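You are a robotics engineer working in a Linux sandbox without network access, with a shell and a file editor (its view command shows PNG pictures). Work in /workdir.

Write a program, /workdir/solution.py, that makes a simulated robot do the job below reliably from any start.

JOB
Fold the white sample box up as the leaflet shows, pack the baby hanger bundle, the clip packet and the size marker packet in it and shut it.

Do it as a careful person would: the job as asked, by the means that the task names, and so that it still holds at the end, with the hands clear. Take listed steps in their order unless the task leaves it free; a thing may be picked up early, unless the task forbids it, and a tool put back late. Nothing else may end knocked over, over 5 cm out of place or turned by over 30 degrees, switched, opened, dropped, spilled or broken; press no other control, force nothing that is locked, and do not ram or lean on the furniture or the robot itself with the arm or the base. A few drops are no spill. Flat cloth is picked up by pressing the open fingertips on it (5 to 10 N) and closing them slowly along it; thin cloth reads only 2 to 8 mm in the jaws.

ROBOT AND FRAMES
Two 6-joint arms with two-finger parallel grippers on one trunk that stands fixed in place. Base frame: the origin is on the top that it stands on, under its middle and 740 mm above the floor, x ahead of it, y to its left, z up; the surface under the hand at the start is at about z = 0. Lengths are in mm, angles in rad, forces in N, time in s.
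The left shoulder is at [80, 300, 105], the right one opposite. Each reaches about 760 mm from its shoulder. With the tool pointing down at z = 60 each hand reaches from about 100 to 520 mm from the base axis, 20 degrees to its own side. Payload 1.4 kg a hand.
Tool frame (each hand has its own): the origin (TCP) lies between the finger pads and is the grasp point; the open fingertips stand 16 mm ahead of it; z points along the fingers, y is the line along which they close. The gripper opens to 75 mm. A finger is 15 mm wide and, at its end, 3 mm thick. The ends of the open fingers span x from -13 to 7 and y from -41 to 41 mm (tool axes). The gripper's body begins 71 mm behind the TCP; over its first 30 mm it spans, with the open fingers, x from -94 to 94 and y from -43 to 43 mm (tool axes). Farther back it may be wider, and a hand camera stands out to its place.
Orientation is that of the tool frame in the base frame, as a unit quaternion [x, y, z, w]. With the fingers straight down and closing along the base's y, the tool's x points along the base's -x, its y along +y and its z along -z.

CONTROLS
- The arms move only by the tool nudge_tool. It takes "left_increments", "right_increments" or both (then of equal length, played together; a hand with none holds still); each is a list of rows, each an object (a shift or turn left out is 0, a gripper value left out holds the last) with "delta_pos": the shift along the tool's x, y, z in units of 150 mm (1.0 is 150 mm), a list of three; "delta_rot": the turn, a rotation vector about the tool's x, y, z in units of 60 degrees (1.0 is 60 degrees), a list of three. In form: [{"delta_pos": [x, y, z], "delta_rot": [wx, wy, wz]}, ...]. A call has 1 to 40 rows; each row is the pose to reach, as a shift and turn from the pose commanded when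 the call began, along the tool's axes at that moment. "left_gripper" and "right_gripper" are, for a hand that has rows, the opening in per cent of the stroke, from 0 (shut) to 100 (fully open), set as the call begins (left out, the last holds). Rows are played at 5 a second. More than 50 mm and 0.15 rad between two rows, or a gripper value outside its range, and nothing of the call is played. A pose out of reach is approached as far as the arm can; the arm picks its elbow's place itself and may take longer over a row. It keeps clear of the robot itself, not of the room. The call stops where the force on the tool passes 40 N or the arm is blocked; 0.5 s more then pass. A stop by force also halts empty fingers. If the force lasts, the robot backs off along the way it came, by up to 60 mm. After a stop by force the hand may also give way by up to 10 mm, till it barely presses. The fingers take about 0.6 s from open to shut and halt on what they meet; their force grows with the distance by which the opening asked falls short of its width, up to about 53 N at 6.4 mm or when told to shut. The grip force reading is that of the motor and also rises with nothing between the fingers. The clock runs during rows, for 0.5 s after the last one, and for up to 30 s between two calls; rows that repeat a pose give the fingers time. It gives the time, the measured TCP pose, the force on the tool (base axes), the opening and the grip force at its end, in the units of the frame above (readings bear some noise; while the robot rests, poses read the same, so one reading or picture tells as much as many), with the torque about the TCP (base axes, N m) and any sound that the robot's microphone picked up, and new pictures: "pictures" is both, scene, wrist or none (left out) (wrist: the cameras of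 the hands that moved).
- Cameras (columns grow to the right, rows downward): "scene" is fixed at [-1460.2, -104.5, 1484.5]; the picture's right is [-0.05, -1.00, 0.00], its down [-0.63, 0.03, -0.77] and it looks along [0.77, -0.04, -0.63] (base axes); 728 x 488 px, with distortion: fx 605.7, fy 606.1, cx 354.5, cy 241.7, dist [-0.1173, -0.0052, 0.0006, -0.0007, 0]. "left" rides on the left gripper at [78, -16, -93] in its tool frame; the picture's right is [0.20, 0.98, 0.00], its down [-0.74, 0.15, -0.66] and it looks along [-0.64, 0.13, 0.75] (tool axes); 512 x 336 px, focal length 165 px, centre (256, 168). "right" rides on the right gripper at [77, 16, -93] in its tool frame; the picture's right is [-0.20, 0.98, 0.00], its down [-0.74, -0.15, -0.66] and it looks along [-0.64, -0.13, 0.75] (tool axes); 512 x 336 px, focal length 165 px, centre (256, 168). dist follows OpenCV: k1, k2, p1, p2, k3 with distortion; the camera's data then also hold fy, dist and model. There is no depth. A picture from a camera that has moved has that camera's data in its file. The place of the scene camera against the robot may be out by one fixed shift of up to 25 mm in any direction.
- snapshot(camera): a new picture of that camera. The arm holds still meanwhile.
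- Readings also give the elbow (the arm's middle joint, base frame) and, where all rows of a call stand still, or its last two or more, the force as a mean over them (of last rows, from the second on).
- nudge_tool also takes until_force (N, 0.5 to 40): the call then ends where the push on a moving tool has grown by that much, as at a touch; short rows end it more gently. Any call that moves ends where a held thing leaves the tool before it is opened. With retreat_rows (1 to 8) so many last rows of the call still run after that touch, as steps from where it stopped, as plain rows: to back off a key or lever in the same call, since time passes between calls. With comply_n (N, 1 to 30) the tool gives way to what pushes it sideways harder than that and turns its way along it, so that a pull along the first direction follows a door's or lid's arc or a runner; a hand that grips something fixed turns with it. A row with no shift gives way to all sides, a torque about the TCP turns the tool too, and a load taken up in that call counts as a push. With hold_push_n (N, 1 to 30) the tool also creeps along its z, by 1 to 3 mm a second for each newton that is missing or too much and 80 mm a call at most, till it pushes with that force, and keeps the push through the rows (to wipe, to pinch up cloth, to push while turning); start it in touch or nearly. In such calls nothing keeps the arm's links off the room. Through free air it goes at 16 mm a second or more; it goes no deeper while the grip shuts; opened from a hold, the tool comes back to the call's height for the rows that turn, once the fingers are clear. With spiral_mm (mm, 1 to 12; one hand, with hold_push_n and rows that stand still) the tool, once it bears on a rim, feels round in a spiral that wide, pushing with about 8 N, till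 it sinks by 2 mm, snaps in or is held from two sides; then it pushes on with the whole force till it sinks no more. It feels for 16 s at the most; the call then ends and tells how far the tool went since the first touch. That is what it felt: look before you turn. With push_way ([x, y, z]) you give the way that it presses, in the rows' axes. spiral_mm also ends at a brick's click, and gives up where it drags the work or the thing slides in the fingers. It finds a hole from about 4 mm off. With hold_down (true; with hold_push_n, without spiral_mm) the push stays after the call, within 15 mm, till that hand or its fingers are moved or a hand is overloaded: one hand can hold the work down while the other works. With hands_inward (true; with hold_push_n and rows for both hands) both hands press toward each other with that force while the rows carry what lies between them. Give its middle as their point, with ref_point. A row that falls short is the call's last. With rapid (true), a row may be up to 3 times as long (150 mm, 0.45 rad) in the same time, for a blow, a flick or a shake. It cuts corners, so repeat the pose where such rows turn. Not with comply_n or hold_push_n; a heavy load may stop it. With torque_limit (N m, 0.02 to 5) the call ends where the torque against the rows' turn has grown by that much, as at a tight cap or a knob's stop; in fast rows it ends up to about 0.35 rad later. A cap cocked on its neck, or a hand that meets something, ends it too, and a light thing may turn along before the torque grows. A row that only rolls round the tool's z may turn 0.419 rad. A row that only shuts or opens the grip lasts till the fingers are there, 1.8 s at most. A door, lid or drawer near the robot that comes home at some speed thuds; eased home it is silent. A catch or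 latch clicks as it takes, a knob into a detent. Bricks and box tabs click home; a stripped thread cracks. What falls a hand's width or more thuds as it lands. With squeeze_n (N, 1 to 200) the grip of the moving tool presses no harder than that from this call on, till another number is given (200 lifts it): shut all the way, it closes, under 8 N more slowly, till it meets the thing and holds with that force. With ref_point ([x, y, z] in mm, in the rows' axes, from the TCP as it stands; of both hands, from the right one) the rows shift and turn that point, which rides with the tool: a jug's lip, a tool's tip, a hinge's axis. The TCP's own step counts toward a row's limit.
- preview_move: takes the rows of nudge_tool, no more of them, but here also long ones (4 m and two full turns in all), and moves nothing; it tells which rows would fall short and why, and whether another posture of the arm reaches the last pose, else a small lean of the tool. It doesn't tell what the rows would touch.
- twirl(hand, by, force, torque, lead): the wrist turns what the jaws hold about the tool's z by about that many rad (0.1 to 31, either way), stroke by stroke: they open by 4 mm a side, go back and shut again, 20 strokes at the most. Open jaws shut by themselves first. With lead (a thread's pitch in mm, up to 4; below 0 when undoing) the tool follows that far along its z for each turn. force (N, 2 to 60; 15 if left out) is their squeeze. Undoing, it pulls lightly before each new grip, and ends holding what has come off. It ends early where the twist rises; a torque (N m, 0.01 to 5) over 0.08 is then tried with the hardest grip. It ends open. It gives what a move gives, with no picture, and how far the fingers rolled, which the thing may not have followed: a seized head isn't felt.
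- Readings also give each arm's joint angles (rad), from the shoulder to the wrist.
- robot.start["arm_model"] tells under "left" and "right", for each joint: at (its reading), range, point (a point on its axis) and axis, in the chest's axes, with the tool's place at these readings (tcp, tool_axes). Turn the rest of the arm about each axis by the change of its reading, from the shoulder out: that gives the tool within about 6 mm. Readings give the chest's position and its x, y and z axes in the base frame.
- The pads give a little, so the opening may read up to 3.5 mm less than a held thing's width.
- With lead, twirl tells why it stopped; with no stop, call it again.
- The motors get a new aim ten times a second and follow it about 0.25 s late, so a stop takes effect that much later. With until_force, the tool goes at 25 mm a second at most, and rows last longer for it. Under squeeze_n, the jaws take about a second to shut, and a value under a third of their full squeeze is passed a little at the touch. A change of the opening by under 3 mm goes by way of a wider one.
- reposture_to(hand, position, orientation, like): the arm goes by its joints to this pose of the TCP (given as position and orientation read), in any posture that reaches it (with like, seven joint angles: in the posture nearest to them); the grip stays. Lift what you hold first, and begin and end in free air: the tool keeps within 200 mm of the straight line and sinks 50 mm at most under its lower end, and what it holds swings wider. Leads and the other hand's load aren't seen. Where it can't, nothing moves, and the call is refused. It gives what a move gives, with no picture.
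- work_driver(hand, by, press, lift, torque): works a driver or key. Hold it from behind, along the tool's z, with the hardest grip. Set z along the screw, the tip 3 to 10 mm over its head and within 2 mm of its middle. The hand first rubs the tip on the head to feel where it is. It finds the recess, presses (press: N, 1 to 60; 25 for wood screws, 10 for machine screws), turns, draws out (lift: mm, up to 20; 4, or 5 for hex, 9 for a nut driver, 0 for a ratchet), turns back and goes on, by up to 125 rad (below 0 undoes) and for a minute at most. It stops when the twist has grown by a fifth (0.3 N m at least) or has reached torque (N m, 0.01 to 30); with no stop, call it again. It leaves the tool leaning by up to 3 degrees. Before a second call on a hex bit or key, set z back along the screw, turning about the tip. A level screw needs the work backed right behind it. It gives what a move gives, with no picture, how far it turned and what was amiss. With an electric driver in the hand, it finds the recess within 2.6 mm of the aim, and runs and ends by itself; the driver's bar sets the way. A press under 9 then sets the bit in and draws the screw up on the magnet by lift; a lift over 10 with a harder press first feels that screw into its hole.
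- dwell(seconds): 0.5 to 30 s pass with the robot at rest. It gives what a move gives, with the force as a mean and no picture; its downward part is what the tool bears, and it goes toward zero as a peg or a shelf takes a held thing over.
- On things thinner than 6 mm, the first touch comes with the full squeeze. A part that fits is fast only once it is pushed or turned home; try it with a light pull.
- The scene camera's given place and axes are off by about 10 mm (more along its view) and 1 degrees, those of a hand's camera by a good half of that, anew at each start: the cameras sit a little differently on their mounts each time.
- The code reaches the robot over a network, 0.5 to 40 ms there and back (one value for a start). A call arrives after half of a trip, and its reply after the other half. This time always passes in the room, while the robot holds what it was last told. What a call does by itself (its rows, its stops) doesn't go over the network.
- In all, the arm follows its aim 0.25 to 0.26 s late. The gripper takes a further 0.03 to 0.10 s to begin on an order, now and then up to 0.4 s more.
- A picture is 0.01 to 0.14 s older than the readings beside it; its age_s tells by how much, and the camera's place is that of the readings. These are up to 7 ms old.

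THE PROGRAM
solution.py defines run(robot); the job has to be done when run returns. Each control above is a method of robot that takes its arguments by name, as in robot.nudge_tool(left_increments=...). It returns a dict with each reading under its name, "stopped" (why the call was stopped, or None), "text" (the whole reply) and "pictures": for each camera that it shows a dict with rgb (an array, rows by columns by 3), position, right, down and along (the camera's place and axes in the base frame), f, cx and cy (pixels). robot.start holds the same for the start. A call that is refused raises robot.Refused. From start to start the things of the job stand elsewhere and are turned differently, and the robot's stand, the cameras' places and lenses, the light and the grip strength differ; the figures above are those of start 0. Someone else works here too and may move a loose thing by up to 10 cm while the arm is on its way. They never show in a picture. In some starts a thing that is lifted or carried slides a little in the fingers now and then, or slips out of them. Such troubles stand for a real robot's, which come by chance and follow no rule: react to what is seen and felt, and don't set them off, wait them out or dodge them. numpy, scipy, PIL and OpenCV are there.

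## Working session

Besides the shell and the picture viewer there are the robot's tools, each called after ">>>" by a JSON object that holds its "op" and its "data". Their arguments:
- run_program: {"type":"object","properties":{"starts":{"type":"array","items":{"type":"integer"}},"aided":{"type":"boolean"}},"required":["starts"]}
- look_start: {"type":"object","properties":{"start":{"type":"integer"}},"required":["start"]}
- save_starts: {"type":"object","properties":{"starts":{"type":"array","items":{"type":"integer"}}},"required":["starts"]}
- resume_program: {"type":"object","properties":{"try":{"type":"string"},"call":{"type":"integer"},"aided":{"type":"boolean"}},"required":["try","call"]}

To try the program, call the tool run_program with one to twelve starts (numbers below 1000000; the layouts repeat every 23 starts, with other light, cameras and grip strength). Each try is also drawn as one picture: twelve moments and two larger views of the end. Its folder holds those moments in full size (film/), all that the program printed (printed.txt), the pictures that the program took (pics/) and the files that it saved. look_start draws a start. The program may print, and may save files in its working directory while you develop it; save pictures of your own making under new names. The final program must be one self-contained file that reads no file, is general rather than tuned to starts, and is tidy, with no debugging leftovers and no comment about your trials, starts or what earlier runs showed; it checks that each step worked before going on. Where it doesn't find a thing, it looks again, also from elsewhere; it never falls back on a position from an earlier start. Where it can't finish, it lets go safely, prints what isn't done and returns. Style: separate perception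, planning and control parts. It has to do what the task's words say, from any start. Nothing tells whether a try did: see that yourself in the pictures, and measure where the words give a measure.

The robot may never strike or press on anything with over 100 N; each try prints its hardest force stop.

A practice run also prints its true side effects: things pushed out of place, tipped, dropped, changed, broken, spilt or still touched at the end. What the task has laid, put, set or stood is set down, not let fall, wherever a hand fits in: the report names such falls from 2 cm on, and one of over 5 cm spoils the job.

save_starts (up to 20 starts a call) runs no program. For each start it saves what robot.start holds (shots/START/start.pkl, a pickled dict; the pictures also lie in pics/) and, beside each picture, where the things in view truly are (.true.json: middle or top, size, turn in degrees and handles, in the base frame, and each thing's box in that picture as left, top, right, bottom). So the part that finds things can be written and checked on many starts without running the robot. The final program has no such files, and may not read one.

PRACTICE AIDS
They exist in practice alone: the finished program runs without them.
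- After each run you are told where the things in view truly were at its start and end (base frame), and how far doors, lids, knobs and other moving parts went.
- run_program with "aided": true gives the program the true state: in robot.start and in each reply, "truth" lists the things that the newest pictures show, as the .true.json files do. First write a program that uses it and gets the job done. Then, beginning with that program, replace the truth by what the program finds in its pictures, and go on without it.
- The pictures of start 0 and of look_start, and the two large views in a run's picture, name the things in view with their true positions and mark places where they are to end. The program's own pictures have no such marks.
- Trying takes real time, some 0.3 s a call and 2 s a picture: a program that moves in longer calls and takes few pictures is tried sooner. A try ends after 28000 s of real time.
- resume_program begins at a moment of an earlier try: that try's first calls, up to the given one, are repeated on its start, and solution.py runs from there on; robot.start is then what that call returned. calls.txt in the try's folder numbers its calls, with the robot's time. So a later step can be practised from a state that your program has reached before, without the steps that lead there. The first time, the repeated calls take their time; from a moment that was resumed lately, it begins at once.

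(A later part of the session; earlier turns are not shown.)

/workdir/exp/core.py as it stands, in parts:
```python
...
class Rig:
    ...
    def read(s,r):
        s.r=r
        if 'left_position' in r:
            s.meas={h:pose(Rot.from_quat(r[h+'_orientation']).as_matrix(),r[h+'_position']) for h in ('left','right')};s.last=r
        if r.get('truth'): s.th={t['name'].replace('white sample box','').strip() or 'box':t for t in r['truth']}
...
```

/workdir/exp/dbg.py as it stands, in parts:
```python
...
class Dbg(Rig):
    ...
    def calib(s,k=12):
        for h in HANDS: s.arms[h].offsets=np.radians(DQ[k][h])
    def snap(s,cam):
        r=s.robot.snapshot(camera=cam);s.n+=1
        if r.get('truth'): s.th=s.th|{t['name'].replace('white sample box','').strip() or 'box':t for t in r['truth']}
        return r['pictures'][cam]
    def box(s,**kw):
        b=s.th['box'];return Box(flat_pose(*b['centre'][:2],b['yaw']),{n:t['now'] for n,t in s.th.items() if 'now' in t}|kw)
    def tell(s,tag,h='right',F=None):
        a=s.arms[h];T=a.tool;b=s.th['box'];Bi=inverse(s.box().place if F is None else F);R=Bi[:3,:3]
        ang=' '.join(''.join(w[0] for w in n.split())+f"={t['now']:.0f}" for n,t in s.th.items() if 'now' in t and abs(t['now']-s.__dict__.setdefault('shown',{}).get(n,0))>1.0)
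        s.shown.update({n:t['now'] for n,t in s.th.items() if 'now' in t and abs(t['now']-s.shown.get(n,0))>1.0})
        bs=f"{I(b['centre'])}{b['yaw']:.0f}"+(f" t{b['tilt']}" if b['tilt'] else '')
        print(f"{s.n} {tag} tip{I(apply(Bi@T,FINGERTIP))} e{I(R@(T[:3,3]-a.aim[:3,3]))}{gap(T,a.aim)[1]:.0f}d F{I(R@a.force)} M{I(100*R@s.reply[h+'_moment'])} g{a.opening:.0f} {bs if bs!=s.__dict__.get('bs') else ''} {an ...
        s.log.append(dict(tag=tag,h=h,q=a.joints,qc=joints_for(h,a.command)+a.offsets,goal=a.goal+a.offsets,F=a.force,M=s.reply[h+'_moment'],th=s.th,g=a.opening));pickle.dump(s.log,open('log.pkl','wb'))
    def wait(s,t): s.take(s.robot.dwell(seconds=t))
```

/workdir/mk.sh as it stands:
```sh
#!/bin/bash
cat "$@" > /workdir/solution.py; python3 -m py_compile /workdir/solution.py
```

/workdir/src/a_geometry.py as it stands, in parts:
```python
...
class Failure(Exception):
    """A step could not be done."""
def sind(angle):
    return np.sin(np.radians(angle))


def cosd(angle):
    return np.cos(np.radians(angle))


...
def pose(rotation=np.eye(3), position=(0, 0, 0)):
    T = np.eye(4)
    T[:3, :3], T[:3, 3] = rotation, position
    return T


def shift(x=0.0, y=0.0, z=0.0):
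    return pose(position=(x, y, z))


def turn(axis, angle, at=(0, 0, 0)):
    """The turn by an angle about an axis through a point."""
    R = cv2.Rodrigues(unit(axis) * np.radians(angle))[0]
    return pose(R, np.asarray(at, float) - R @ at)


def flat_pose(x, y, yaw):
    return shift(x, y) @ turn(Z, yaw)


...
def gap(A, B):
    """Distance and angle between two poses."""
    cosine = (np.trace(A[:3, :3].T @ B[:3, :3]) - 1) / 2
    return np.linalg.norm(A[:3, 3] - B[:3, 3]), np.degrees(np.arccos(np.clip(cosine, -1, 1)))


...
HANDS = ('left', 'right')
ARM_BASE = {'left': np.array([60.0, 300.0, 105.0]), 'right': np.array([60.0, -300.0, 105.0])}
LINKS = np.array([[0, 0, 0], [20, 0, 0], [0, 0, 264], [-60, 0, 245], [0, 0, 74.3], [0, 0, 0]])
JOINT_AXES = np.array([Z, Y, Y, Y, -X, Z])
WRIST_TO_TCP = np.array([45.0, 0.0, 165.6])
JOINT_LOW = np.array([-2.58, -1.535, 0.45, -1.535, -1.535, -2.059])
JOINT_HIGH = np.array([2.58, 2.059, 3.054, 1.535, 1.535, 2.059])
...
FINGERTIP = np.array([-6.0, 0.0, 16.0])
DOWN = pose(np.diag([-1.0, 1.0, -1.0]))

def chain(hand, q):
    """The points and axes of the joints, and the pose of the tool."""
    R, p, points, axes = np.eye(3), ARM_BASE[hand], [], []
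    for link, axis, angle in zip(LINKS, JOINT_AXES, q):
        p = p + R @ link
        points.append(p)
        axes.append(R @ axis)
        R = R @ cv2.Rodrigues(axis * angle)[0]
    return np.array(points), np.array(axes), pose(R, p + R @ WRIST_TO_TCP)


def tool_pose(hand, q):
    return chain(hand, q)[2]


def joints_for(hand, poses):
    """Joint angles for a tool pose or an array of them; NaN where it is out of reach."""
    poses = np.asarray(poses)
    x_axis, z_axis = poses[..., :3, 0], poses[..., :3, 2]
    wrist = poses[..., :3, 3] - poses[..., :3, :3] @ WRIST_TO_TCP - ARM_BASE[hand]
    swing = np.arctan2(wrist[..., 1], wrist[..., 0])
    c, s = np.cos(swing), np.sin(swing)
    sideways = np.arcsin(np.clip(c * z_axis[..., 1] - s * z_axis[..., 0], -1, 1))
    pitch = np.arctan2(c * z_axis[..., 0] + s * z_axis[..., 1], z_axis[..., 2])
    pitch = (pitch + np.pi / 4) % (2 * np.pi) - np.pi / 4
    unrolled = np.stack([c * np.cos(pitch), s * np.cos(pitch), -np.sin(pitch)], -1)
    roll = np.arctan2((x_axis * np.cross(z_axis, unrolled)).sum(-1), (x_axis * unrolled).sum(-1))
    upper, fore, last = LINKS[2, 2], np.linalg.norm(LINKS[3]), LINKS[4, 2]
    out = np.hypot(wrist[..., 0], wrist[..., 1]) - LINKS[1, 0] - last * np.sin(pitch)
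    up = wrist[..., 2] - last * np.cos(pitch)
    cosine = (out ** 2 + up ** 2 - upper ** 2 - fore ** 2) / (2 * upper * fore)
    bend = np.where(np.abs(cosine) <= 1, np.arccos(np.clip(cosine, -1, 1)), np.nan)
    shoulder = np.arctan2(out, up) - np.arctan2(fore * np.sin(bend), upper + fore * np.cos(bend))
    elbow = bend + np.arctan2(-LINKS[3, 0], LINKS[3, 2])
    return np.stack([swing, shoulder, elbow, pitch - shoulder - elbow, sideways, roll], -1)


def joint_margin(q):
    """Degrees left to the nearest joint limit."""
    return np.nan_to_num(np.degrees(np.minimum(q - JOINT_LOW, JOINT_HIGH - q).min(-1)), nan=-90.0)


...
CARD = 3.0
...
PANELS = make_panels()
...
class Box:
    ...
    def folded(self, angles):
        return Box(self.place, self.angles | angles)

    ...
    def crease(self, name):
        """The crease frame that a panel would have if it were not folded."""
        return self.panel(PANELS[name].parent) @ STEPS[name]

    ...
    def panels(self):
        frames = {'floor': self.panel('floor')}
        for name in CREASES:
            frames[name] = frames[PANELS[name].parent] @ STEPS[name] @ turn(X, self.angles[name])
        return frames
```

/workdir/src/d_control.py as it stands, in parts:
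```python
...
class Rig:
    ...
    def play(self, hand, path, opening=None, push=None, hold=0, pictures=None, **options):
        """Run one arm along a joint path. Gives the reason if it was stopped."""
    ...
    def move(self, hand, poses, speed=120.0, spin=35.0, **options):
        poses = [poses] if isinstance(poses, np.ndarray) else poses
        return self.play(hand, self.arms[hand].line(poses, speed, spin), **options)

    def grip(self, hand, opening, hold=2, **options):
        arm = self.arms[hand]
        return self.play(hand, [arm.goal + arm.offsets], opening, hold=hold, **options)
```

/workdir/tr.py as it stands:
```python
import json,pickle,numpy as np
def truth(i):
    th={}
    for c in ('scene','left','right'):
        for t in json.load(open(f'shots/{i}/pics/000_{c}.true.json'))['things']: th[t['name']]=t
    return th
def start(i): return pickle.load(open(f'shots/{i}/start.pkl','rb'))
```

>>> {"op": "run_program", "data": {"starts": [12], "aided": true}}

```text
start 12: the program ran to its end; ended at 99 s after 50 calls; force stops 0; side effects: none; picture: runs/014_start12/film.png
truly, at the start (base frame, mm): white sample box middle [320.0, -315.0, 2.0], turned 53.0 degrees; baby hanger bundle middle [210.0, 102.0, 8.0], turned 49.0 degrees; white sample box inside top [319.0, -314.0, 3.0], turned 53.0 degrees; clip packet middle [310.0, 314.0, 9.0], turned -21.0 degrees; size marker packet middle [537.0, -549.0, 9.0], turned -139.0 degrees; white sample box right side middle [405.0, -203.0, 2.0], turned to 0.0 degrees (shut 90.0, open 0.0); white sample box front wall middle [417.0, -388.0, 2.0], turned to -0.0 degrees (shut 90.0, open 0.0); white sample box right front ear middle [499.0, -274.0, 2.0], turned to -0.0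 degrees (shut 90.0, open 0.0); white sample box wall top middle [443.0, -408.0, 2.0], turned to -0.0 degrees (shut 90.0, open 0.0); white sample box inner wall middle [468.0, -427.0, 2.0], turned to -0.0 degrees (shut 90.0, open 0.0); white sample box back wall middle [224.0, -242.0, 2.0], turned to -0.0 degrees (shut 90.0, open 0.0); white sample box right back ear middle [311.0, -132.0, 2.0], turned to 0.0 degrees (shut 90.0, open 0.0); leaflet middle [572.0, -137.0, 133.0], turned -34.0 degrees; white sample box left side middle [236.0, -427.0, 2.0], turned to 0.0 degrees (shut 90.0, open 0.0); white sample box left front ear middle [330.0, -498.0, 2.0], turned to -0.0 degrees (shut 90.0, open 0.0); white sample box left back ear middle [142.0, -356.0, 2.0], turned to 0.0 degrees (shut 90.0, open 0.0)
truly, at the end (base frame, mm): white sample box middle [325.0, -306.0, 2.0], turned 54.0 degrees; baby hanger bundle middle [210.0, 102.0, 8.0], turned 49.0 degrees; white sample box inside top [323.0, -305.0, 3.0], turned 54.0 degrees; clip packet middle [310.0, 314.0, 9.0], turned -21.0 degrees; size marker packet middle [537.0, -549.0, 9.0], turned -139.0 degrees; white sample box left side middle [242.0, -418.0, 10.0], turned to 17.1 degrees (shut 90.0, open 0.0); white sample box left back ear middle [148.0, -348.0, 10.0], turned to 0.1 degrees (shut 90.0, open 0.0); white sample box left front ear middle [337.0, -488.0, 10.0], turned to 0.0 degrees (shut 90.0, open 0.0); white sample box back wall middle [227.0, -234.0, 2.0], turned to 0.0 degrees (shut 90.0, open 0.0); white sample box front wall middle [422.0, -377.0, 2.0], turned to 0.0 degrees (shut 90.0, open 0.0); white sample box wall top middle [448.0, -396.0, 2.0], turned to -0.0 degrees (shut 90.0,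 open 0.0); white sample box inner wall middle [474.0, -415.0, 2.0], turned to -0.0 degrees (shut 90.0, open 0.0); white sample box lid middle [134.0, -166.0, 2.0], turned to -0.0 degrees (shut 90.0, open 0.0); white sample box right side middle [408.0, -192.0, 2.0], turned to 0.0 degrees (shut 90.0, open 0.0); white sample box right back ear middle [313.0, -123.0, 2.0], turned to 0.2 degrees (shut 90.0, open 0.0); white sample box right front ear middle [503.0, -262.0, 2.0], turned to 0.1 degrees (shut 90.0, open 0.0)
truly, parts that move: white sample box right side turns from 90 (shut) to 0 (open) degrees: 0 at the start, 0 to 0 on the way, 0 at the end; white sample box front wall turns from 90 (shut) to 0 (open) degrees: -0 at the start, -0 to 0.2 on the way, 0 at the end; white sample box right front ear turns from 90 (shut) to 0 (open) degrees: -0 at the start, -0 to 0.1 on the way, 0.1 at the end; white sample box wall top turns from 90 (shut) to 0 (open) degrees: -0 at the start, -0 to -0 on the way, -0 at the end; white sample box inner wall turns from 90 (shut) to 0 (open) degrees: -0 at the start, -0 to -0 on the way, -0 at the end; white sample box back wall turns from 90 (shut) to 0 (open) degrees: -0 at the start, -0 to 0.1 on the way, 0 at the end; white sample box right back ear turns from 90 (shut) to 0 (open) degrees: 0 at the start, 0 to 0.2 on the way, 0.2 at the end; white sample box left side turns from 90 (shut) to 0 (open) degrees: 0 at the start, 0 to 53.2 on the way, 17.1 at the end
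-3]0d F[3 -3 17] M[-9 51 4] g75  
7 press 24 tip[-141 3 -3] e[-1 2 -4]1d F[4 -1 24] M[-15 76 12] g74  
8 pinch tip[-139 3 -4] e[-3 2 -5]1d F[0 -1 24] M[-9 -33 -10] g57 [318 -319 2]53 
9 roll 10 tip[-139 2 3] e[-3 1 -5]1d F[-3 1 16] M[-15 -74 1] g55  ls=12
10 roll 20 tip[-138 2 9] e[-2 1 -4]1d F[-2 0 16] M[-9 -71 1] g55  ls=23
11 roll 30 tip[-135 2 14] e[-2 1 -3]1d F[-2 0 17] M[-12 -67 -11] g54  ls=33
12 roll 40 tip[-133 1 19] e[-2 0 -3]1d F[-2 0 15] M[-16 -60 -7] g54 [318 -318 2]53 ls=43
13 roll 50 tip[-130 1 24] e[-2 0 -1]1d F[-2 1 15] M[-12 -43 -9] g54  ls=53
14 unroll tip[-138 2 12] e[-3 1 -3]1d F[3 -4 17] M[-10 -37 -15] g53 [318 -319 2]53 ls=29
15 open tip[-146 1 18] e[-10 2 3]3d F[1 -3 2] M[-6 0 -5] g75 [318 -317 2]53 ls=20
16 vertical tip[-146 0 13] e[-3 0 -1]2d F[0 -5 1] M[5 5 -7] g75 [319 -316 2]53 
18 astride tip[-143 1 7] e[2 1 -1]1d F[1 0 2] M[9 2 -3] g55  
19 flip 37 tip[-152 3 18] e[2 0 -2]1d F[2 -1 -3] M[-2 1 -9] g23 [323 -310 2]54 ls=24
20 flip 55 tip[-152 2 31] e[0 1 -2]1d F[-1 1 -3] M[-8 2 8] g11 [326 -304 2]54 
21 flip 72 tip[-139 2 39] e[1 1 -1]1d F[-2 1 -2] M[-4 4 7] g4  
22 flip 90 tip[-123 1 42] e[2 1 -1]1d F[-2 1 -2] M[-3 -2 7] g0  
25 deeper tip[-123 3 23] e[2 2 -1]1d F[-1 0 2] M[7 5 7] g8  
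26 shut tip[-123 2 22] e[2 1 -2]1d F[-1 0 1] M[5 -3 6] g0  
27 at 100 tip[-122 1 23] e[-1 1 0]0d F[-2 4 -2] M[-3 -8 3] g0  
28 at 110 tip[-119 1 22] e[-1 1 0]0d F[-3 3 -1] M[-1 -8 4] g0  
29 at 100 tip[-121 0 23] e[1 0 0]0d F[3 -4 1] M[3 5 -5] g0  
30 at 90 tip[-125 1 23] e[1 0 -1]0d F[2 -5 1] M[3 6 -3] g0  
31 at 80 tip[-129 0 23] e[1 -1 0]0d F[1 -3 1] M[8 7 -8] g0  
32 at 70 tip[-133 4 21] e[0 3 -2]0d F[1 1 2] M[-4 11 -5] g0  
33 at 60 tip[-137 2 19] e[-1 1 -2]0d F[2 5 -1] M[-4 12 -5] g0  
34 open tip[-133 2 21] e[1 1 0]1d F[3 4 -1] M[0 5 -1] g30 [325 -306 2]54 ls=16
36 at 70 tip[-130 0 21] e[0 -1 -2]0d F[-3 -5 0] M[-1 -6 4] g0  ls=17
37 at 80 tip[-127 1 22] e[0 0 -1]0d F[-2 -4 0] M[4 -8 2] g0  
38 at 90 tip[-123 1 24] e[0 0 0]0d F[-2 3 -2] M[-2 -4 4] g0  
39 at 100 tip[-120 2 24] e[-1 1 1]0d F[-2 4 -2] M[-4 -6 4] g0  
40 at 110 tip[-116 2 23] e[0 1 0]0d F[-3 4 0] M[0 -6 5] g0  
41 held tip[-115 -1 24] e[1 -2 1]0d F[-2 2 0] M[-1 -7 5] g0  
43 open tip[-133 1 21] e[-1 0 -1]1d F[3 4 -1] M[-2 7 -7] g30  
45 90 tip[-124 3 24] e[-1 2 0]0d F[-1 3 -1] M[-4 -4 5] g0  
46 lift tip[-124 2 48] e[0 0 -1]1d F[0 0 -3] M[-3 -12 4] g0  
47 lift tip[-123 3 83] e[0 2 -1]1d F[-1 0 -3] M[-9 -3 3] g0  
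51 open tip[-132 3 20] e[1 2 -1]0d F[3 4 -1] M[-2 6 -2] g30
```

```bash
cd /workdir; cat > exp/x2.py <<'E'
def hand(frame,point,tilt,flip,lean=0,opening=0):
    """tool with the inner fingertip at a point of a crease frame, tilted inward"""
    return frame@shift(*point)@turn(X,tilt)@shift(y=opening/2)@turn(Y,lean)@turn(Z,180*flip)@DOWN@shift(*-FINGERTIP)
def run(robot):
    g=Dbg(robot);g.calib();h='right';g.snap('scene');name='left side';A=g.arms[h]
    b=g.box();C=b.crease(name)
    flip=max((0,1),key=lambda f:joint_margin(joints_for(h,[hand(C,(0,-9,1.5),t,f,0,75) for t in (0,30,60)])).min())
    sg=-1 if flip==0 else 1
    tip=lambda w:FINGERTIP+(0,sg*w/2,0)
    T=hand(C,(0,-9,1.5),-3,flip,0,75)
    g.move(h,[shift(z=30)@T],opening=75,hold=1)
    g.move(h,T,speed=30);g.grip(h,75,push=(-Z*20,tip(75)))
    P=(-Z*20,tip(58));w=58;O=(0,0,1.5)
    for k in range(3):
        g.move(h,hand(C,O,-3,flip,0,w),opening=0,push=P,squeeze_n=20,hold=5);g.tell('pinch');w=A.opening+2
        if k:
            g.grip(h,0,push=P,squeeze_n=35,hold=4);g.tell('hard');w=A.opening+2
            if w<35: break
        g.move(h,[hand(C,O,t,flip,0,w) for t in (15,30,45,55)],spin=20,push=P,squeeze_n=20);g.tell('roll')
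        if A.opening<35: break
        g.move(h,hand(C,O,35,flip,0,w),spin=25,push=P)
        w=min(75,w+8);g.move(h,hand(C,O,20,flip,0,w),opening=w,spin=25,push=P);g.move(h,hand(C,O,-3,flip,0,w),spin=25,push=P);g.tell('unroll');w=58.4*cosd(g.th[name]['now'])
    g.snap('right');C=g.box().crease(name)
    at=lambda t,r:hand(C@turn(X,t-90),(0,-1.5,r),0,flip,0,3)
    g.move(h,at(90,22),speed=40,opening=8,squeeze_n=200);g.tell('higher');g.grip(h,0,hold=3);g.tell('shut')
    for t in (110,): g.move(h,at(t,22),spin=20,hold=1);g.tell(f'at {t}')
    for t in (90,65): g.move(h,at(t,22),spin=20,hold=1);g.tell(f'at {t}')
    g.grip(h,30);g.tell('open');g.grip(h,0,hold=3)
    for t in (90,110): g.move(h,at(t,22),spin=20,hold=1);g.tell(f'at {t}')
    g.wait(30);g.tell('held')
    g.move(h,[at(t,22) for t in (90,65)],spin=20);g.grip(h,30);g.tell('open');g.grip(h,0,hold=3)
    g.move(h,[at(t,22) for t in (80,90)],spin=20,hold=1);g.tell('90')
    T=A.aim;c=C[:3,0]
    for f in (0,20):
        for s in (1,-1):
            g.move(h,shift(*(c*20*s))@T,speed=30,push=(-Z*f+c*s*f*.5,FINGERTIP));g.tell(f'drag {f} {s}')
    g.move(h,T,hold=1)
    g.move(h,shift(z=25)@A.aim,speed=30,hold=2);g.tell('lift');g.move(h,shift(z=35)@A.aim,speed=30,hold=2);g.tell('lift');g.snap('scene')
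    g.move(h,at(90,22),speed=40,hold=1);g.move(h,at(65,22));g.grip(h,30);g.tell('open')
E
./mk.sh src/a_geometry.py src/d_control.py exp/dbg.py exp/x2.py
```

```text
(no output)
```

>>> {"op": "run_program", "data": {"starts": [12], "aided": true}}

```text
start 12: the program ran to its end; ended at 114 s after 47 calls; force stops 1, the hardest at 40 N; side effects: none; picture: runs/015_start12/film.png
truly, at the start (base frame, mm): white sample box middle [320.0, -315.0, 2.0], turned 53.0 degrees; baby hanger bundle middle [210.0, 102.0, 8.0], turned 49.0 degrees; white sample box inside top [319.0, -314.0, 3.0], turned 53.0 degrees; clip packet middle [310.0, 314.0, 9.0], turned -21.0 degrees; size marker packet middle [537.0, -549.0, 9.0], turned -139.0 degrees; white sample box right side middle [405.0, -203.0, 2.0], turned to 0.0 degrees (shut 90.0, open 0.0); white sample box front wall middle [417.0, -388.0, 2.0], turned to -0.0 degrees (shut 90.0, open 0.0); white sample box right front ear middle [499.0, -274.0, 2.0], turned to -0.0 degrees (shut 90.0, open 0.0); white sample box wall top middle [443.0, -408.0, 2.0], turned to -0.0 degrees (shut 90.0, open 0.0); white sample box inner wall middle [468.0, -427.0, 2.0], turned to -0.0 degrees (shut 90.0, open 0.0); white sample box back wall middle [224.0, -242.0, 2.0], turned to -0.0 degrees (shut 90.0, open 0.0); white sample box right back ear middle [311.0, -132.0, 2.0], turned to 0.0 degrees (shut 90.0, open 0.0); leaflet middle [572.0, -137.0, 133.0], turned -34.0 degrees; white sample box left side middle [236.0, -427.0, 2.0], turned to 0.0 degrees (shut 90.0, open 0.0); white sample box left front ear middle [330.0, -498.0, 2.0], turned to -0.0 degrees (shut 90.0, open 0.0); white sample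 box left back ear middle [142.0, -356.0, 2.0], turned to 0.0 degrees (shut 90.0, open 0.0)
truly, at the end (base frame, mm): white sample box middle [313.0, -313.0, 2.0], turned 52.0 degrees; baby hanger bundle middle [210.0, 102.0, 8.0], turned 49.0 degrees; white sample box inside top [312.0, -312.0, 3.0], turned 52.0 degrees; clip packet middle [310.0, 314.0, 9.0], turned -21.0 degrees; size marker packet middle [537.0, -549.0, 9.0], turned -139.0 degrees; white sample box left side middle [236.0, -411.0, 28.0], turned to 62.9 degrees (shut 90.0, open 0.0); white sample box left front ear middle [329.0, -484.0, 27.0], turned to 0.0 degrees (shut 90.0, open 0.0); white sample box back wall middle [218.0, -239.0, 2.0], turned to 0.0 degrees (shut 90.0, open 0.0); white sample box front wall middle [408.0, -388.0, 2.0], turned to 0.2 degrees (shut 90.0, open 0.0); white sample box wall top middle [434.0, -407.0, 2.0], turned to -0.1 degrees (shut 90.0, open 0.0); white sample box inner wall middle [459.0, -427.0, 2.0], turned to -0.1 degrees (shut 90.0, open 0.0); white sample box lid middle [127.0, -167.0, 2.0], turned to -0.0 degrees (shut 90.0, open 0.0); white sample box right side middle [400.0, -202.0, 2.0], turned to 0.5 degrees (shut 90.0, open 0.0); white sample box right back ear middle [307.0, -130.0, 2.0], turned to 1.2 degrees (shut 90.0, open 0.0); white sample box right front ear middle [493.0, -275.0, 2.0], turned to 0.7 degrees (shut 90.0, open 0.0); white sample box right lid wing middle [204.0, -63.0, 2.0], turned to 0.9 degrees (shut 90.0, open 0.0)
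truly, parts that move: white sample box right side turns from 90 (shut) to 0 (open) degrees: 0 at the start, 0 to 0.5 on the way, 0.5 at the end; white sample box front wall turns from 90 (shut) to 0 (open) degrees: -0 at the start, -0 to 0.4 on the way, 0.2 at the end; white sample box right front ear turns from 90 (shut) to 0 (open) degrees: -0 at the start, -0 to 0.7 on the way, 0.7 at the end; white sample box wall top turns from 90 (shut) to 0 (open) degrees: -0 at the start, -0.1 to -0 on the way, -0.1 at the end; white sample box inner wall turns from 90 (shut) to 0 (open) degrees: -0 at the start, -0.1 to -0 on the way, -0.1 at the end; white sample box back wall turns from 90 (shut) to 0 (open) degrees: -0 at the start, -10.5 to 1 on the way, 0 at the end; white sample box right back ear turns from 90 (shut) to 0 (open) degrees: 0 at the start, 0 to 1.2 on the way, 1.2 at the end; white sample box left side turns from 90 (shut) to 0 (open) degrees: 0 at the start, 0 to 107.5 on the way, 62.9 at the end
l tip[-130 1 29] e[-3 0 1]2d F[-4 2 12] M[-12 -28 -11] g46 [319 -317 2]53 ls=59
10 unroll tip[-144 0 -2] e[-9 3 -3]3d F[-3 -1 18] M[-7 -48 -10] g67 [313 -323 2]52 ls=19
11 pinch tip[-136 -1 -2] e[-7 3 -4]2d F[-5 -4 18] M[-3 -48 1] g54 [312 -323 2]52 
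12 hard tip[-138 -2 1] e[-9 2 -1]3d F[-5 -1 21] M[-16 -64 -16] g45  ls=23
13 roll tip[-120 -2 31] e[-6 1 8]3d F[-2 1 15] M[-36 -23 -15] g38  ls=88
16 unroll tip[-138 -2 -3] e[-4 4 -4]2d F[0 -3 15] M[-2 -27 -21] g56 [314 -317 2]52 ls=16
17 pinch tip[-138 -2 -3] e[-3 4 -4]1d F[-1 -1 16] M[-13 -39 -15] g54  
  STOP stopped in row 2 (right hand): the force on the tool passed its limit at 40 N (the readings are from after the stop); th
18 hard tip[-141 0 2] e[0 0 0]0d F[-2 -1 9] M[-4 -34 -8] g43 [315 -316 2]53 ls=22
19 roll tip[-123 -1 31] e[-3 2 10]3d F[1 1 19] M[-49 -42 -25] g38  ls=83
22 unroll tip[-138 0 -3] e[-2 6 -4]2d F[-1 -1 19] M[-7 -40 -8] g53 [314 -313 2]53 ls=21
  STOP stopped in row 5 (right hand): the held thing left the tool; the commanded pose is now the measured one
24 higher tip[-126 -1 25] e[0 0 0]0d F[1 1 1] M[0 -2 -4] g13 [319 -304 3]54 t1 ls=66
25 shut tip[-115 0 26] e[4 0 1]2d F[2 -1 2] M[6 -14 -6] g3 [315 -310 2]54 ls=83
26 at 110 tip[-104 0 26] e[2 -1 4]2d F[-3 3 4] M[5 -21 3] g3  ls=106
27 at 90 tip[-111 -2 26] e[1 -1 3]1d F[1 -4 4] M[5 -2 -10] g3 [314 -312 2]53 ls=88
28 at 65 tip[-121 0 24] e[0 1 2]1d F[2 4 1] M[-8 4 -9] g3  ls=64
29 open tip[-121 1 23] e[0 1 2]1d F[2 2 0] M[8 2 -6] g30  ls=53
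31 at 90 tip[-111 -1 27] e[3 2 4]2d F[-1 2 0] M[9 -24 7] g2 [314 -308 2]53 ls=87
32 at 110 tip[-103 0 27] e[3 2 5]2d F[-1 4 4] M[-17 -23 11] g2 [313 -308 2]54 ls=107
33 held tip[-104 -1 27] e[3 1 5]2d F[-1 2 3] M[-8 -22 1] g2  
35 open tip[-121 1 24] e[-2 3 2]1d F[0 1 0] M[10 5 -7] g30 [311 -313 2]53 ls=63
37 90 tip[-111 -1 27] e[2 2 3]2d F[-2 2 0] M[11 -16 13] g2 [313 -310 2]53 t1 ls=88
38 drag 0 1 tip[-111 1 26] e[1 2 2]1d F[-1 -5 4] M[22 -14 -1] g2 [297 -300 2]53 
39 drag 0 -1 tip[-113 -1 26] e[0 6 3]2d F[1 6 2] M[-23 -14 1] g2 [323 -318 2]54 
40 drag 20 1 tip[-110 5 24] e[0 10 0]2d F[-1 -11 23] M[21 -20 -2] g2 [293 -299 2]53 
41 drag 20 -1 tip[-113 -2 25] e[-1 14 2]4d F[1 9 15] M[-39 -12 0] g2 [315 -313 2]54 
43 lift tip[-110 0 46] e[0 2 -2]1d F[-1 0 -3] M[-4 -10 5] g2 [312 -312 14]53 t4 ls=85
44 lift tip[-111 0 77] e[1 3 -7]1d F[1 2 -6] M[-34 -9 -9] g2 [313 -312 50]52 t2 ls=87 bw=-10 llw=-5 l=2
48 open tip[-120 0 23] e[0 3 2]1d F[2 3 1] M[11 5 -1] g30 [313 -313 2]52 ls=63 bw=0 llw=0 l=-0 rbe=1
```

```bash
cd /workdir
python3 - <<'E'
import re
s=open('/workdir/src/a_geometry.py').read()
old=s[s.index('def chain(hand, q):'):s.index('def joints_for')]
new='''def chain(hand, q):
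    """The points and axes of the joints and the pose of the tool, for one or many postures."""
    q = np.asarray(q)
    R, p = np.broadcast_to(np.eye(3), q.shape[:-1] + (3, 3)), ARM_BASE[hand]
    points, axes = [], []
    for k, (link, axis) in enumerate(zip(LINKS, JOINT_AXES)):
        p = p + R @ link
        points.append(p)
        axes.append(R @ axis)
        cross, angle = np.cross(np.eye(3), axis), q[..., k, None, None]
        R = R @ (np.eye(3) + np.sin(angle) * cross + (1 - np.cos(angle)) * (cross @ cross))
    tool = np.zeros(q.shape[:-1] + (4, 4))
    tool[..., :3, :3], tool[..., :3, 3], tool[..., 3, 3] = R, p + R @ WRIST_TO_TCP, 1.0
    return np.stack(points, -2), np.stack(axes, -2), tool


def tool_pose(hand, q):
    return chain(hand, q)[2]


'''
open('/workdir/src/a_geometry.py','w').write(s.replace(old,new))
E
cat > src/c_planning.py <<'E'

# ======================================================================================
# Planning: clearance and free paths
# ======================================================================================

LEAFLET_SIZE = (420.0, 193.0, 265.0)
LEAFLET_LEAN = 21.0
# Spheres (x, y, z, radius) round the gripper and round one finger, in tool axes.
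BODY_SPHERES = np.array([(x, y, -88, 19) for x in (-76, -45, -14) for y in (-25, 25)]
                        + [(-45, 0, -115, 35), (-45, 0, -145, 35), (30, 0, -108, 20), (58, 0, -104, 20)], float)
CAMERA_SPHERE = {'left': (80, -16, -100, 24), 'right': (80, 16, -100, 24)}
FINGER_SPHERES = np.array([(2, 3, -15, 4), (-16, 3, -15, 4), (-34, 3, -15, 4), (-2, 8, -40, 8), (-28, 8, -40, 8),
                           (-54, 8, -40, 8), (-5, 12, -60, 12), (-38, 12, -60, 12), (-72, 12, -60, 12)], float)
POLE_SPHERES = np.array([(0, 0, 10, 55), (0, 0, 60, 40)] + [(-0.2 * z, 0, z, 32) for z in range(100, 600, 40)], float)
BASE_RADIUS = 50.0


def arm_spheres(hand, q, opening):
    """Centres and radii of spheres that cover an arm from its shoulder to near its fingertips."""
    points, axes, tool = chain(hand, q)
    fingers = FINGER_SPHERES + (0, opening / 2, 0, 0)
    on_tool = np.vstack([fingers, fingers * (1, -1, 1, 1), BODY_SPHERES, CAMERA_SPHERE[hand]])
    centres = [on_tool[:, :3] @ np.swapaxes(tool[..., :3, :3], -1, -2) + tool[..., None, :3, 3]]
    radii = [on_tool[:, 3]]
    for first, second, shares, radius in ((4, 3, (0, 1), 42), (3, 2, np.linspace(0.2, 1, 5), 40),
                                          (2, 1, np.linspace(0.2, 0.8, 4), 36)):
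        shares = np.array(shares, float)[:, None]
        centres.append(points[..., first, None, :] * (1 - shares) + points[..., second, None, :] * shares)
        radii.append(np.full(len(shares), radius))
    return np.concatenate(centres, -2), np.concatenate(radii)


def base_spheres(hand):
    return np.array([(*ARM_BASE[hand][:2], z, BASE_RADIUS) for z in (20, 60, 110)])


def block_distance(points, frame, low, high):
    local = (points - frame[:3, 3]) @ frame[:3, :3]
    outside = np.maximum(low - local, local - high)
    return np.linalg.norm(np.maximum(outside, 0), axis=-1) + np.minimum(outside.max(-1), 0)


def sphere_distance(points, spheres):
    return (np.linalg.norm(points[..., None, :] - spheres[:, :3], axis=-1) - spheres[:, 3]).min(-1)


def leaflet_distance(points, leaflet):
    local = (points - leaflet[:3, 3]) @ leaflet[:3, :3]
    width, depth, height = LEAFLET_SIZE
    face = -(local[..., 1] + depth / 2) * cosd(LEAFLET_LEAN) + local[..., 2] * sind(LEAFLET_LEAN)
    outside = np.stack([np.abs(local[..., 0]) - width / 2, np.maximum(face, local[..., 1] - depth / 2),
                        local[..., 2] - height], -1)
    return np.linalg.norm(np.maximum(outside, 0), axis=-1) + np.minimum(outside.max(-1), 0)


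def box_distance(points, box, ignore=()):
    nearest = np.full(points.shape[:-1], 1e3)
    for name, frame in box.panels().items():
        if name not in ignore:
            outline = PANELS[name].outline
            nearest = np.minimum(nearest, block_distance(points, frame, outline.min(0) - Z * CARD / 2,
                                                         outline.max(0) + Z * CARD / 2))
    return nearest


class World:
    """What is known of the things on the table."""

    def __init__(self):
        self.box = None
        self.leaflet = None
        self.items = {}

    def clearance(self, hand, q, opening, box=None, ignore=(), other=None):
        """The least distance of an arm to all else, for one or many postures."""
        centres, radii = arm_spheres(hand, np.nan_to_num(q), opening)
        fixed = np.vstack([POLE_SPHERES, base_spheres(other_hand(hand))] + ([] if other is None else [other]))
        distance = np.minimum(centres[..., 2], sphere_distance(centres, fixed))
        if self.leaflet is not None:
            distance = np.minimum(distance, leaflet_distance(centres, self.leaflet))
        if box is not None:
            distance = np.minimum(distance, box_distance(centres, box, ignore))
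        own = np.concatenate([centres[..., -4:, :], np.broadcast_to(base_spheres(hand)[:, :3], q.shape[:-1] + (3, 3))], -2)
        to_own = np.linalg.norm(centres[..., :-10, None, :] - own[..., None, :, :], axis=-1)
        to_own = (to_own - np.r_[radii[-4:], [BASE_RADIUS] * 3]).min(-1) - radii[:-10]
        return np.minimum((distance - radii).min(-1), to_own.min(-1))

    def tip_clearance(self, hand, q, opening, box):
        tool = tool_pose(hand, q)
        tips = np.array([FINGERTIP + (0, side * (opening / 2 + 1.5), 0) for side in (-1, 1)] + [FINGERTIP])
        tips = tips @ np.swapaxes(tool[..., :3, :3], -1, -2) + tool[..., None, :3, 3]
        distance = tips[..., 2] if box is None else np.minimum(tips[..., 2], box_distance(tips, box))
        if self.leaflet is not None:
            distance = np.minimum(distance, leaflet_distance(tips, self.leaflet))
        return distance.min(-1)


def other_hand(hand):
    return HANDS[hand == 'left']


def joint_line(hand, postures, shift_a_row=36.0, turn_a_row=7.0):
    """Rows along straight lines in joint space."""
    rows = []
    for a, b in zip(postures, postures[1:]):
        tools = tool_pose(hand, np.linspace(a, b, 7))
        steps = np.array([gap(A, B) for A, B in zip(tools, tools[1:])]).max(0) * 6
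        count = int(max(steps[0] / shift_a_row, steps[1] / turn_a_row, np.degrees(np.abs(b - a).max()) / 9)) + 1
        rows += list(np.linspace(a, b, count + 1)[1:])
    return np.array(rows)


def free_path(world, hand, start, goal, opening, other, extra=None):
    """Rows of a joint path that keeps clear of everything; extra gives further clearances."""
    def room(q):
        values = np.minimum(world.clearance(hand, q, opening, world.box, other=other),
                            world.tip_clearance(hand, q, opening, world.box) - 5)
        return values if extra is None else np.minimum(values, extra(q))

    def leg_ok(a, b):
        count = int(np.degrees(np.abs(b - a)) @ (0.8, 0.8, 0.6, 0.4, 0.3, 0.2)) // 2 + 3
        q = np.linspace(a, b, count)
        values = room(q)
        travelled = np.linspace(0, 1, count) * count
        needed = np.minimum(np.minimum(values[0] - 2 + travelled, values[-1] - 2 + travelled[::-1]), 18)
        return (values >= needed).all()

    def length(*postures):
        return sum(np.abs(b - a) @ (1, 1, 1, 0.6, 0.5, 0.3) for a, b in zip(postures, postures[1:]))

    if leg_ok(start, goal):
        return joint_line(hand, [start, goal])
    random = np.random.default_rng(0)
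    spread = np.array([0.25, 0.35, 0.35, 0.4, 0.4, 0.4])
    shares = random.choice([0, 0.5, 1], (400, 1))
    vias = start * (1 - shares) + goal * shares + (0, -0.2, -0.1, 0, 0, 0) + spread * random.normal(size=(400, 6))
    vias = np.clip(vias, JOINT_LOW + 0.08, JOINT_HIGH - 0.08)
    vias = sorted(vias[room(vias) > 20], key=lambda via: length(start, via, goal))
    from_start, to_goal = [], []
    for via in vias[:150]:
        first, second = leg_ok(start, via), leg_ok(via, goal)
        if first and second:
            return joint_line(hand, [start, via, goal])
        from_start += [via] * int(first)
        to_goal += [via] * int(second)
    for a, b in sorted(itertools.product(from_start[:25], to_goal[:25]), key=lambda ab: length(start, *ab, goal))[:150]:
        if leg_ok(a, b):
            return joint_line(hand, [start, a, b, goal])
    raise Failure(f'no free path for the {hand} arm')

E
cat > exp/lib.py <<'E'
class Style:
    def __init__(s,along,lean,flip): s.along,s.lean,s.flip=along,lean,flip
    def __repr__(s): return f'(s{s.along} l{s.lean} f{s.flip})'
    def tool(s,frame,y,z,tilt=0,opening=0):
        """inner fingertip's pad at (y,z) of a crease frame, tool tilted inward"""
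        return frame@shift(s.along,y,z)@turn(X,tilt)@shift(y=opening/2)@turn(Y,s.lean)@turn(Z,180*s.flip)@DOWN@shift(*-FINGERTIP)
    def inner(s,opening): return FINGERTIP+(0,(1 if s.flip else -1)*opening/2,0)
    def holding(s,crease,angle,r,lead=0): return s.tool(crease@turn(X,angle-90),-1.5,r,lead,3)
class Job(Dbg):
    def setup(s,k=12):
        s.calib(k);s.snap('scene');s.w=World();s.see()
        if 'leaflet' in s.th: L=s.th['leaflet'];s.w.leaflet=flat_pose(*L['centre'][:2],L['yaw'])
    def see(s): s.w.box=s.box();return s.w.box
    def other(s,h):
        o=s.arms[other_hand(h)];c,r=arm_spheres(o.hand,o.joints,o.opening);return np.c_[c,r]
    def rate(s,h,keys,other=True):
        q=joints_for(h,[k[0] for k in keys]);m=joint_margin(q).min()
        if m<0: return m-50,m,-99
        c=min(s.w.clearance(h,qq,k[1],k[2],k[3] if len(k)>3 else (),s.other(h) if other else None) for qq,k in zip(q,keys))
        return min(m,10,c*.7),m,c
    def choose(s,h,styles,keys,other=True,pen=lambda st:abs(st.lean)*.08+abs(st.along)*.01):
        R=[(s.rate(h,keys(st),other),st) for st in styles];r,st=max(R,key=lambda a:a[0][0]-pen(a[1]))
        print('  choose',h,st,'margin %.0f clear %.0f'%r[1:]);return st
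    def travel(s,h,T,opening=None,**kw):
        a=s.arms[h];q=joints_for(h,T) if T.ndim==2 else T
        s.play(h,list(free_path(s.w,h,a.goal+a.offsets,q,max(a.opening,opening or 0),s.other(h))),opening,**kw)
    def lift_flap(s,h,name,st,C,L):
        A=s.arms[h];tip=st.inner;P=(-Z*22,tip(L));ok=False
        s.travel(h,shift(z=30)@st.tool(C,-9,1.5,-3,75),75,squeeze_n=200)
        s.move(h,st.tool(C,-9,1.5,-3,75),speed=50)
        for k in range(4):
            s.grip(h,75,push=(-Z*22,tip(75)),hold=1)
            s.move(h,st.tool(C,0,1.5,-3,L if k==0 else L*.8),opening=0,push=P,squeeze_n=18 if k==0 else 22,hold=6);s.tell('pinch',h);w=A.opening+2
            if w<20: ok=True;break
            top=58 if k==0 else 45
            s.move(h,[st.tool(C,0,1.5,t,w) for t in np.linspace(0,top,5)[1:]],spin=22,push=P);s.tell('roll',h)
            s.move(h,st.tool(C,0,1.5,top-20,w),spin=30,push=(-Z*8,tip(L)))
            s.move(h,[st.tool(C,-8,5,top-30,70),st.tool(C,-8,5,-3,75)],opening=75,spin=30,squeeze_n=200);s.move(h,st.tool(C,-8,1.5,-3,75));s.tell('unroll',h)
        return ok
    def fold_flap(s,h,name,over,alongs=(-40,0,40),r=24):
        b=s.see();C=b.crease(name);L=PANELS[name].length;ig=[name]
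        keys=lambda st:[(shift(z=30)@st.tool(C,-9,1.5,-3,75),75,b,ig),(st.tool(C,-9,1.5,-3,75),75,b,ig),(st.tool(C,0,1.5,58,L),L,b,ig),(st.holding(C,90,r),3,b.folded({name:90}),ig),(st.holding(C,over,r,4),3,b.folded({name:over}),ig),(st.holding(C,90,L+25),20,b,ig)]
        st=s.choose(h,[Style(a,l,f) for a in alongs for l in (-30,-15,0,15,30) for f in (0,1)],keys)
        if not s.lift_flap(h,name,st,C,L): raise Failure('lift')
        s.move(h,st.holding(C,90,0),push=(-Z*5,FINGERTIP));s.move(h,st.holding(C,90,r),speed=50,opening=9,squeeze_n=200);s.grip(h,0,hold=3);s.tell('regrip',h)
        s.move(h,[st.holding(C,t,r,4*(t-90)/(over-90)) for t in np.linspace(90,over,5)[1:]],spin=25,hold=4);s.tell('over',h)
        rest=.69*over-14
        s.move(h,[st.holding(C,t,r) for t in np.linspace(over,rest,4)[1:]],spin=30);s.grip(h,20);s.tell('open',h)
        return st,C,rest
E
cat > exp/x3.py <<'E'
def run(robot):
    g=Job(robot);g.setup();h='right';A=g.arms[h]
    for name in ('left side','right side'):
        st,C,rest=g.fold_flap(h,name,138)
        if name=='left side':
            for S in (10,20):
                g.move(h,st.holding(C,rest,45),opening=20);g.grip(h,0,squeeze_n=S,hold=6);T=A.aim
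                for f in (8,14,20,26): g.play(h,[joints_for(h,T)],push=(-Z*f,FINGERTIP),hold=2);g.tell(f'S{S} push {f}')
                g.grip(h,20,squeeze_n=200)
        g.move(h,st.holding(C,rest,85));g.tell('out')
    g.snap('scene');g.snap('right')
E
./mk.sh src/a_geometry.py src/c_planning.py src/d_control.py exp/dbg.py exp/lib.py exp/x3.py
cat > exp/fake.py <<'E'
# kinematic stand-in robot for dry runs (no physics)
import sys,copy;sys.path.insert(0,'/workdir')
import solution as S,numpy as np
from tr import *
from scipy.spatial.transform import Rotation as R
class Fake:
    class Refused(Exception): pass
    def __init__(s,i):
        s.start=dict(start(i));s.start['truth']=list(truth(i).values());s.r={k:v for k,v in s.start.items() if k!='pictures'};s.r['stopped']=None;s.r['text']='';s.t=0
    def snapshot(s,camera): return dict(s.r,pictures=s.start['pictures'])
    def dwell(s,seconds): return s.r
    def nudge_tool(s,**a):
        for h in S.HANDS:
            if h+'_increments' in a:
                T0=S.pose(R.from_quat(s.r[h+'_orientation']).as_matrix(),s.r[h+'_position']);L=T0;s.t+=len(a[h+'_increments'])*.2+.5
                for w in a[h+'_increments']:
                    T=T0@S.pose(R.from_rotvec(np.array(w['delta_rot'])*np.pi/3).as_matrix(),np.array(w['delta_pos'])*150);d,an=S.gap(L,T);assert d<50 and an<8.59,(d,an);L=T
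                s.r[h+'_position']=T[:3,3];s.r[h+'_orientation']=R.from_matrix(T[:3,:3]).as_quat()
                if h+'_gripper' in a: s.r[h+'_grip_width']=a[h+'_gripper']*.75
        return dict(s.r)
if __name__=='__main__':
    import os,time;f=Fake(int(sys.argv[1]));os.chdir('/workdir/v');S.Dbg.tell=lambda *a,**k:0;t=time.time();S.run(f);print('sim',f.t,'cpu',time.time()-t)
E
sed -i "s#f'shots/#f'/workdir/shots/#g" tr.py; python3 exp/fake.py 12
```

```text
  choose right (s0 l0 f1) margin 7 clear 10
  choose right (s0 l0 f0) margin 15 clear 10
sim 52.400000000000006 cpu 0.7828383445739746
```

>>> {"op": "run_program", "data": {"starts": [12], "aided": true}}

```text
start 12: the program crashed; ended at 45 s after 27 calls; force stops 0; side effects: none; picture: runs/016_start12/film.png
truly, at the start (base frame, mm): white sample box middle [320.0, -315.0, 2.0], turned 53.0 degrees; baby hanger bundle middle [210.0, 102.0, 8.0], turned 49.0 degrees; white sample box inside top [319.0, -314.0, 3.0], turned 53.0 degrees; clip packet middle [310.0, 314.0, 9.0], turned -21.0 degrees; size marker packet middle [537.0, -549.0, 9.0], turned -139.0 degrees; white sample box right side middle [405.0, -203.0, 2.0], turned to 0.0 degrees (shut 90.0, open 0.0); white sample box front wall middle [417.0, -388.0, 2.0], turned to -0.0 degrees (shut 90.0, open 0.0); white sample box right front ear middle [499.0, -274.0, 2.0], turned to -0.0 degrees (shut 90.0, open 0.0); white sample box wall top middle [443.0, -408.0, 2.0], turned to -0.0 degrees (shut 90.0, open 0.0); white sample box inner wall middle [468.0, -427.0, 2.0], turned to -0.0 degrees (shut 90.0, open 0.0); white sample box back wall middle [224.0, -242.0, 2.0], turned to -0.0 degrees (shut 90.0, open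 0.0); white sample box right back ear middle [311.0, -132.0, 2.0], turned to 0.0 degrees (shut 90.0, open 0.0); leaflet middle [572.0, -137.0, 133.0], turned -34.0 degrees; white sample box left side middle [236.0, -427.0, 2.0], turned to 0.0 degrees (shut 90.0, open 0.0); white sample box left front ear middle [330.0, -498.0, 2.0], turned to -0.0 degrees (shut 90.0, open 0.0); white sample box left back ear middle [142.0, -356.0, 2.0], turned to 0.0 degrees (shut 90.0, open 0.0)
truly, at the end (base frame, mm): white sample box middle [309.0, -323.0, 2.0], turned 54.0 degrees; baby hanger bundle middle [210.0, 102.0, 8.0], turned 49.0 degrees; white sample box inside top [308.0, -322.0, 3.0], turned 54.0 degrees; clip packet middle [310.0, 314.0, 9.0], turned -21.0 degrees; size marker packet middle [537.0, -549.0, 9.0], turned -139.0 degrees; white sample box left side middle [237.0, -421.0, 29.0], turned to 70.4 degrees (shut 90.0, open 0.0); white sample box left back ear middle [142.0, -351.0, 29.0], turned to -1.0 degrees (shut 90.0, open 0.0); white sample box left front ear middle [332.0, -491.0, 29.0], turned to 0.0 degrees (shut 90.0, open 0.0); white sample box back wall middle [212.0, -251.0, 2.0], turned to 0.0 degrees (shut 90.0, open 0.0); white sample box front wall middle [407.0, -395.0, 2.0], turned to 0.1 degrees (shut 90.0, open 0.0); white sample box wall top middle [433.0, -414.0, 2.0], turned to -0.0 degrees (shut 90.0, open 0.0); white sample box inner wall middle [458.0, -433.0, 2.0], turned to 0.0 degrees (shut 90.0, open 0.0); white sample box left lid wing middle [39.0, -285.0, 2.0], turned to 0.1 degrees (shut 90.0, open 0.0); white sample box lid middle [119.0, -183.0, 2.0], turned to -0.0 degrees (shut 90.0, open 0.0); white sample box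 right side middle [393.0, -210.0, 2.0], turned to 0.4 degrees (shut 90.0, open 0.0); white sample box right back ear middle [298.0, -140.0, 2.0], turned to 0.4 degrees (shut 90.0, open 0.0)
truly, parts that move: white sample box right side turns from 90 (shut) to 0 (open) degrees: 0 at the start, 0 to 0.4 on the way, 0.4 at the end; white sample box front wall turns from 90 (shut) to 0 (open) degrees: -0 at the start, -0 to 0.3 on the way, 0.1 at the end; white sample box right front ear turns from 90 (shut) to 0 (open) degrees: -0 at the start, -0 to -0 on the way, -0 at the end; white sample box wall top turns from 90 (shut) to 0 (open) degrees: -0 at the start, -0.1 to -0 on the way, -0 at the end; white sample box inner wall turns from 90 (shut) to 0 (open) degrees: -0 at the start, -0 to -0 on the way, 0 at the end; white sample box back wall turns from 90 (shut) to 0 (open) degrees: -0 at the start, -0 to 0.7 on the way, 0 at the end; white sample box right back ear turns from 90 (shut) to 0 (open) degrees: 0 at the start, 0 to 0.4 on the way, 0.4 at the end; white sample box left side turns from 90 (shut) to 0 (open) degrees: 0 at the start, 0 to 129.4 on the way, 70.4 at the end
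  choose right (s0 l0 f1) margin 7 clear 10
6 pinch tip[-138 3 -3] e[-3 2 -5]1d F[0 -2 20] M[-4 -29 -7] g58 [317 -320 2]53 
7 roll tip[-126 1 27] e[-4 1 -2]2d F[-3 1 12] M[-7 -25 -9] g53  ls=62
10 unroll tip[-139 2 0] e[1 2 -1]0d F[1 0 2] M[8 5 -3] g74 [319 -316 2]53 ls=26
12 pinch tip[-135 3 -3] e[-3 2 -5]1d F[-5 -1 21] M[-26 -63 -4] g49 [318 -318 2]53 ls=27
13 roll tip[-126 1 21] e[0 1 0]1d F[0 1 16] M[-26 -42 -13] g42 [317 -318 2]53 ls=81
16 unroll tip[-138 1 0] e[0 1 -1]0d F[0 1 2] M[7 0 -5] g75 [318 -317 2]53 ls=39
18 pinch tip[-126 3 -3] e[2 2 -5]1d F[-1 -1 16] M[-11 -7 7] g37 [316 -321 2]53 ls=48
19 roll tip[-112 1 3] e[9 1 -13]5d F[-6 2 13] M[-14 -180 7] g4 [319 -319 2]52 ls=125
22 unroll tip[-135 -2 -1] e[1 1 -2]0d F[1 0 2] M[5 5 -7] g75 [314 -317 2]53 ls=66
24 pinch tip[-123 -1 -3] e[-2 2 -5]1d F[-1 -1 21] M[-9 -16 4] g51 [309 -324 2]53 
25 roll tip[-110 -3 4] e[5 1 -17]2d F[-4 1 9] M[23 -55 6] g3 [308 -324 2]53 ls=129
28 unroll tip[-128 -1 0] e[0 1 -1]0d F[1 -1 2] M[8 4 -5] g75 [309 -323 2]54 ls=70
Traceback (most recent call last):
  File "solution.py", line 596, in run
    st,C,rest=g.fold_flap(h,name,138)
              ~~~~~~~~~~~^^^^^^^^^^^^
  File "solution.py", line 587, in fold_flap
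    if not s.lift_flap(h,name,st,C,L): raise Failure('lift')
                                       ^^^^^^^^^^^^^^^^^^^^^
<run_path>.Failure: lift
```

```bash
cd /workdir; python3 - <<'E'
s=open('exp/lib.py').read()
a=s.index("        for k in range(4):");b=s.index("    def fold_flap")
s=s[:a]+'''        for k in range(4):
            t0=-3 if k==0 else 5
            s.grip(h,75,push=(-Z*22,tip(75)),hold=0)
            s.move(h,st.tool(C,0,1.5,t0,L if k==0 else L*.8),opening=0,push=P,squeeze_n=20 if k==0 else 30,hold=6);s.tell('pinch',h);w=A.opening+2
            if w<20: return True
            top=58 if k==0 else 40
            s.move(h,[st.tool(C,0,1.5,t,w) for t in np.linspace(t0,top,5)[1:]],spin=22,push=P);s.tell('roll',h)
            if A.opening<15 and k: return True
            s.move(h,st.tool(C,0,1.5,top-20,w),spin=30,push=(-Z*8,tip(L)))
            s.move(h,[st.tool(C,-8,5,top-30,70),st.tool(C,-8,5,5,75),st.tool(C,-8,1.5,5,75)],opening=75,spin=30,squeeze_n=200);s.tell('unroll',h)
        return False
'''+s[b:]
open('exp/lib.py','w').write(s)
E
./mk.sh src/a_geometry.py src/c_planning.py src/d_control.py exp/dbg.py exp/lib.py exp/x3.py
```

```text
(no output)
```

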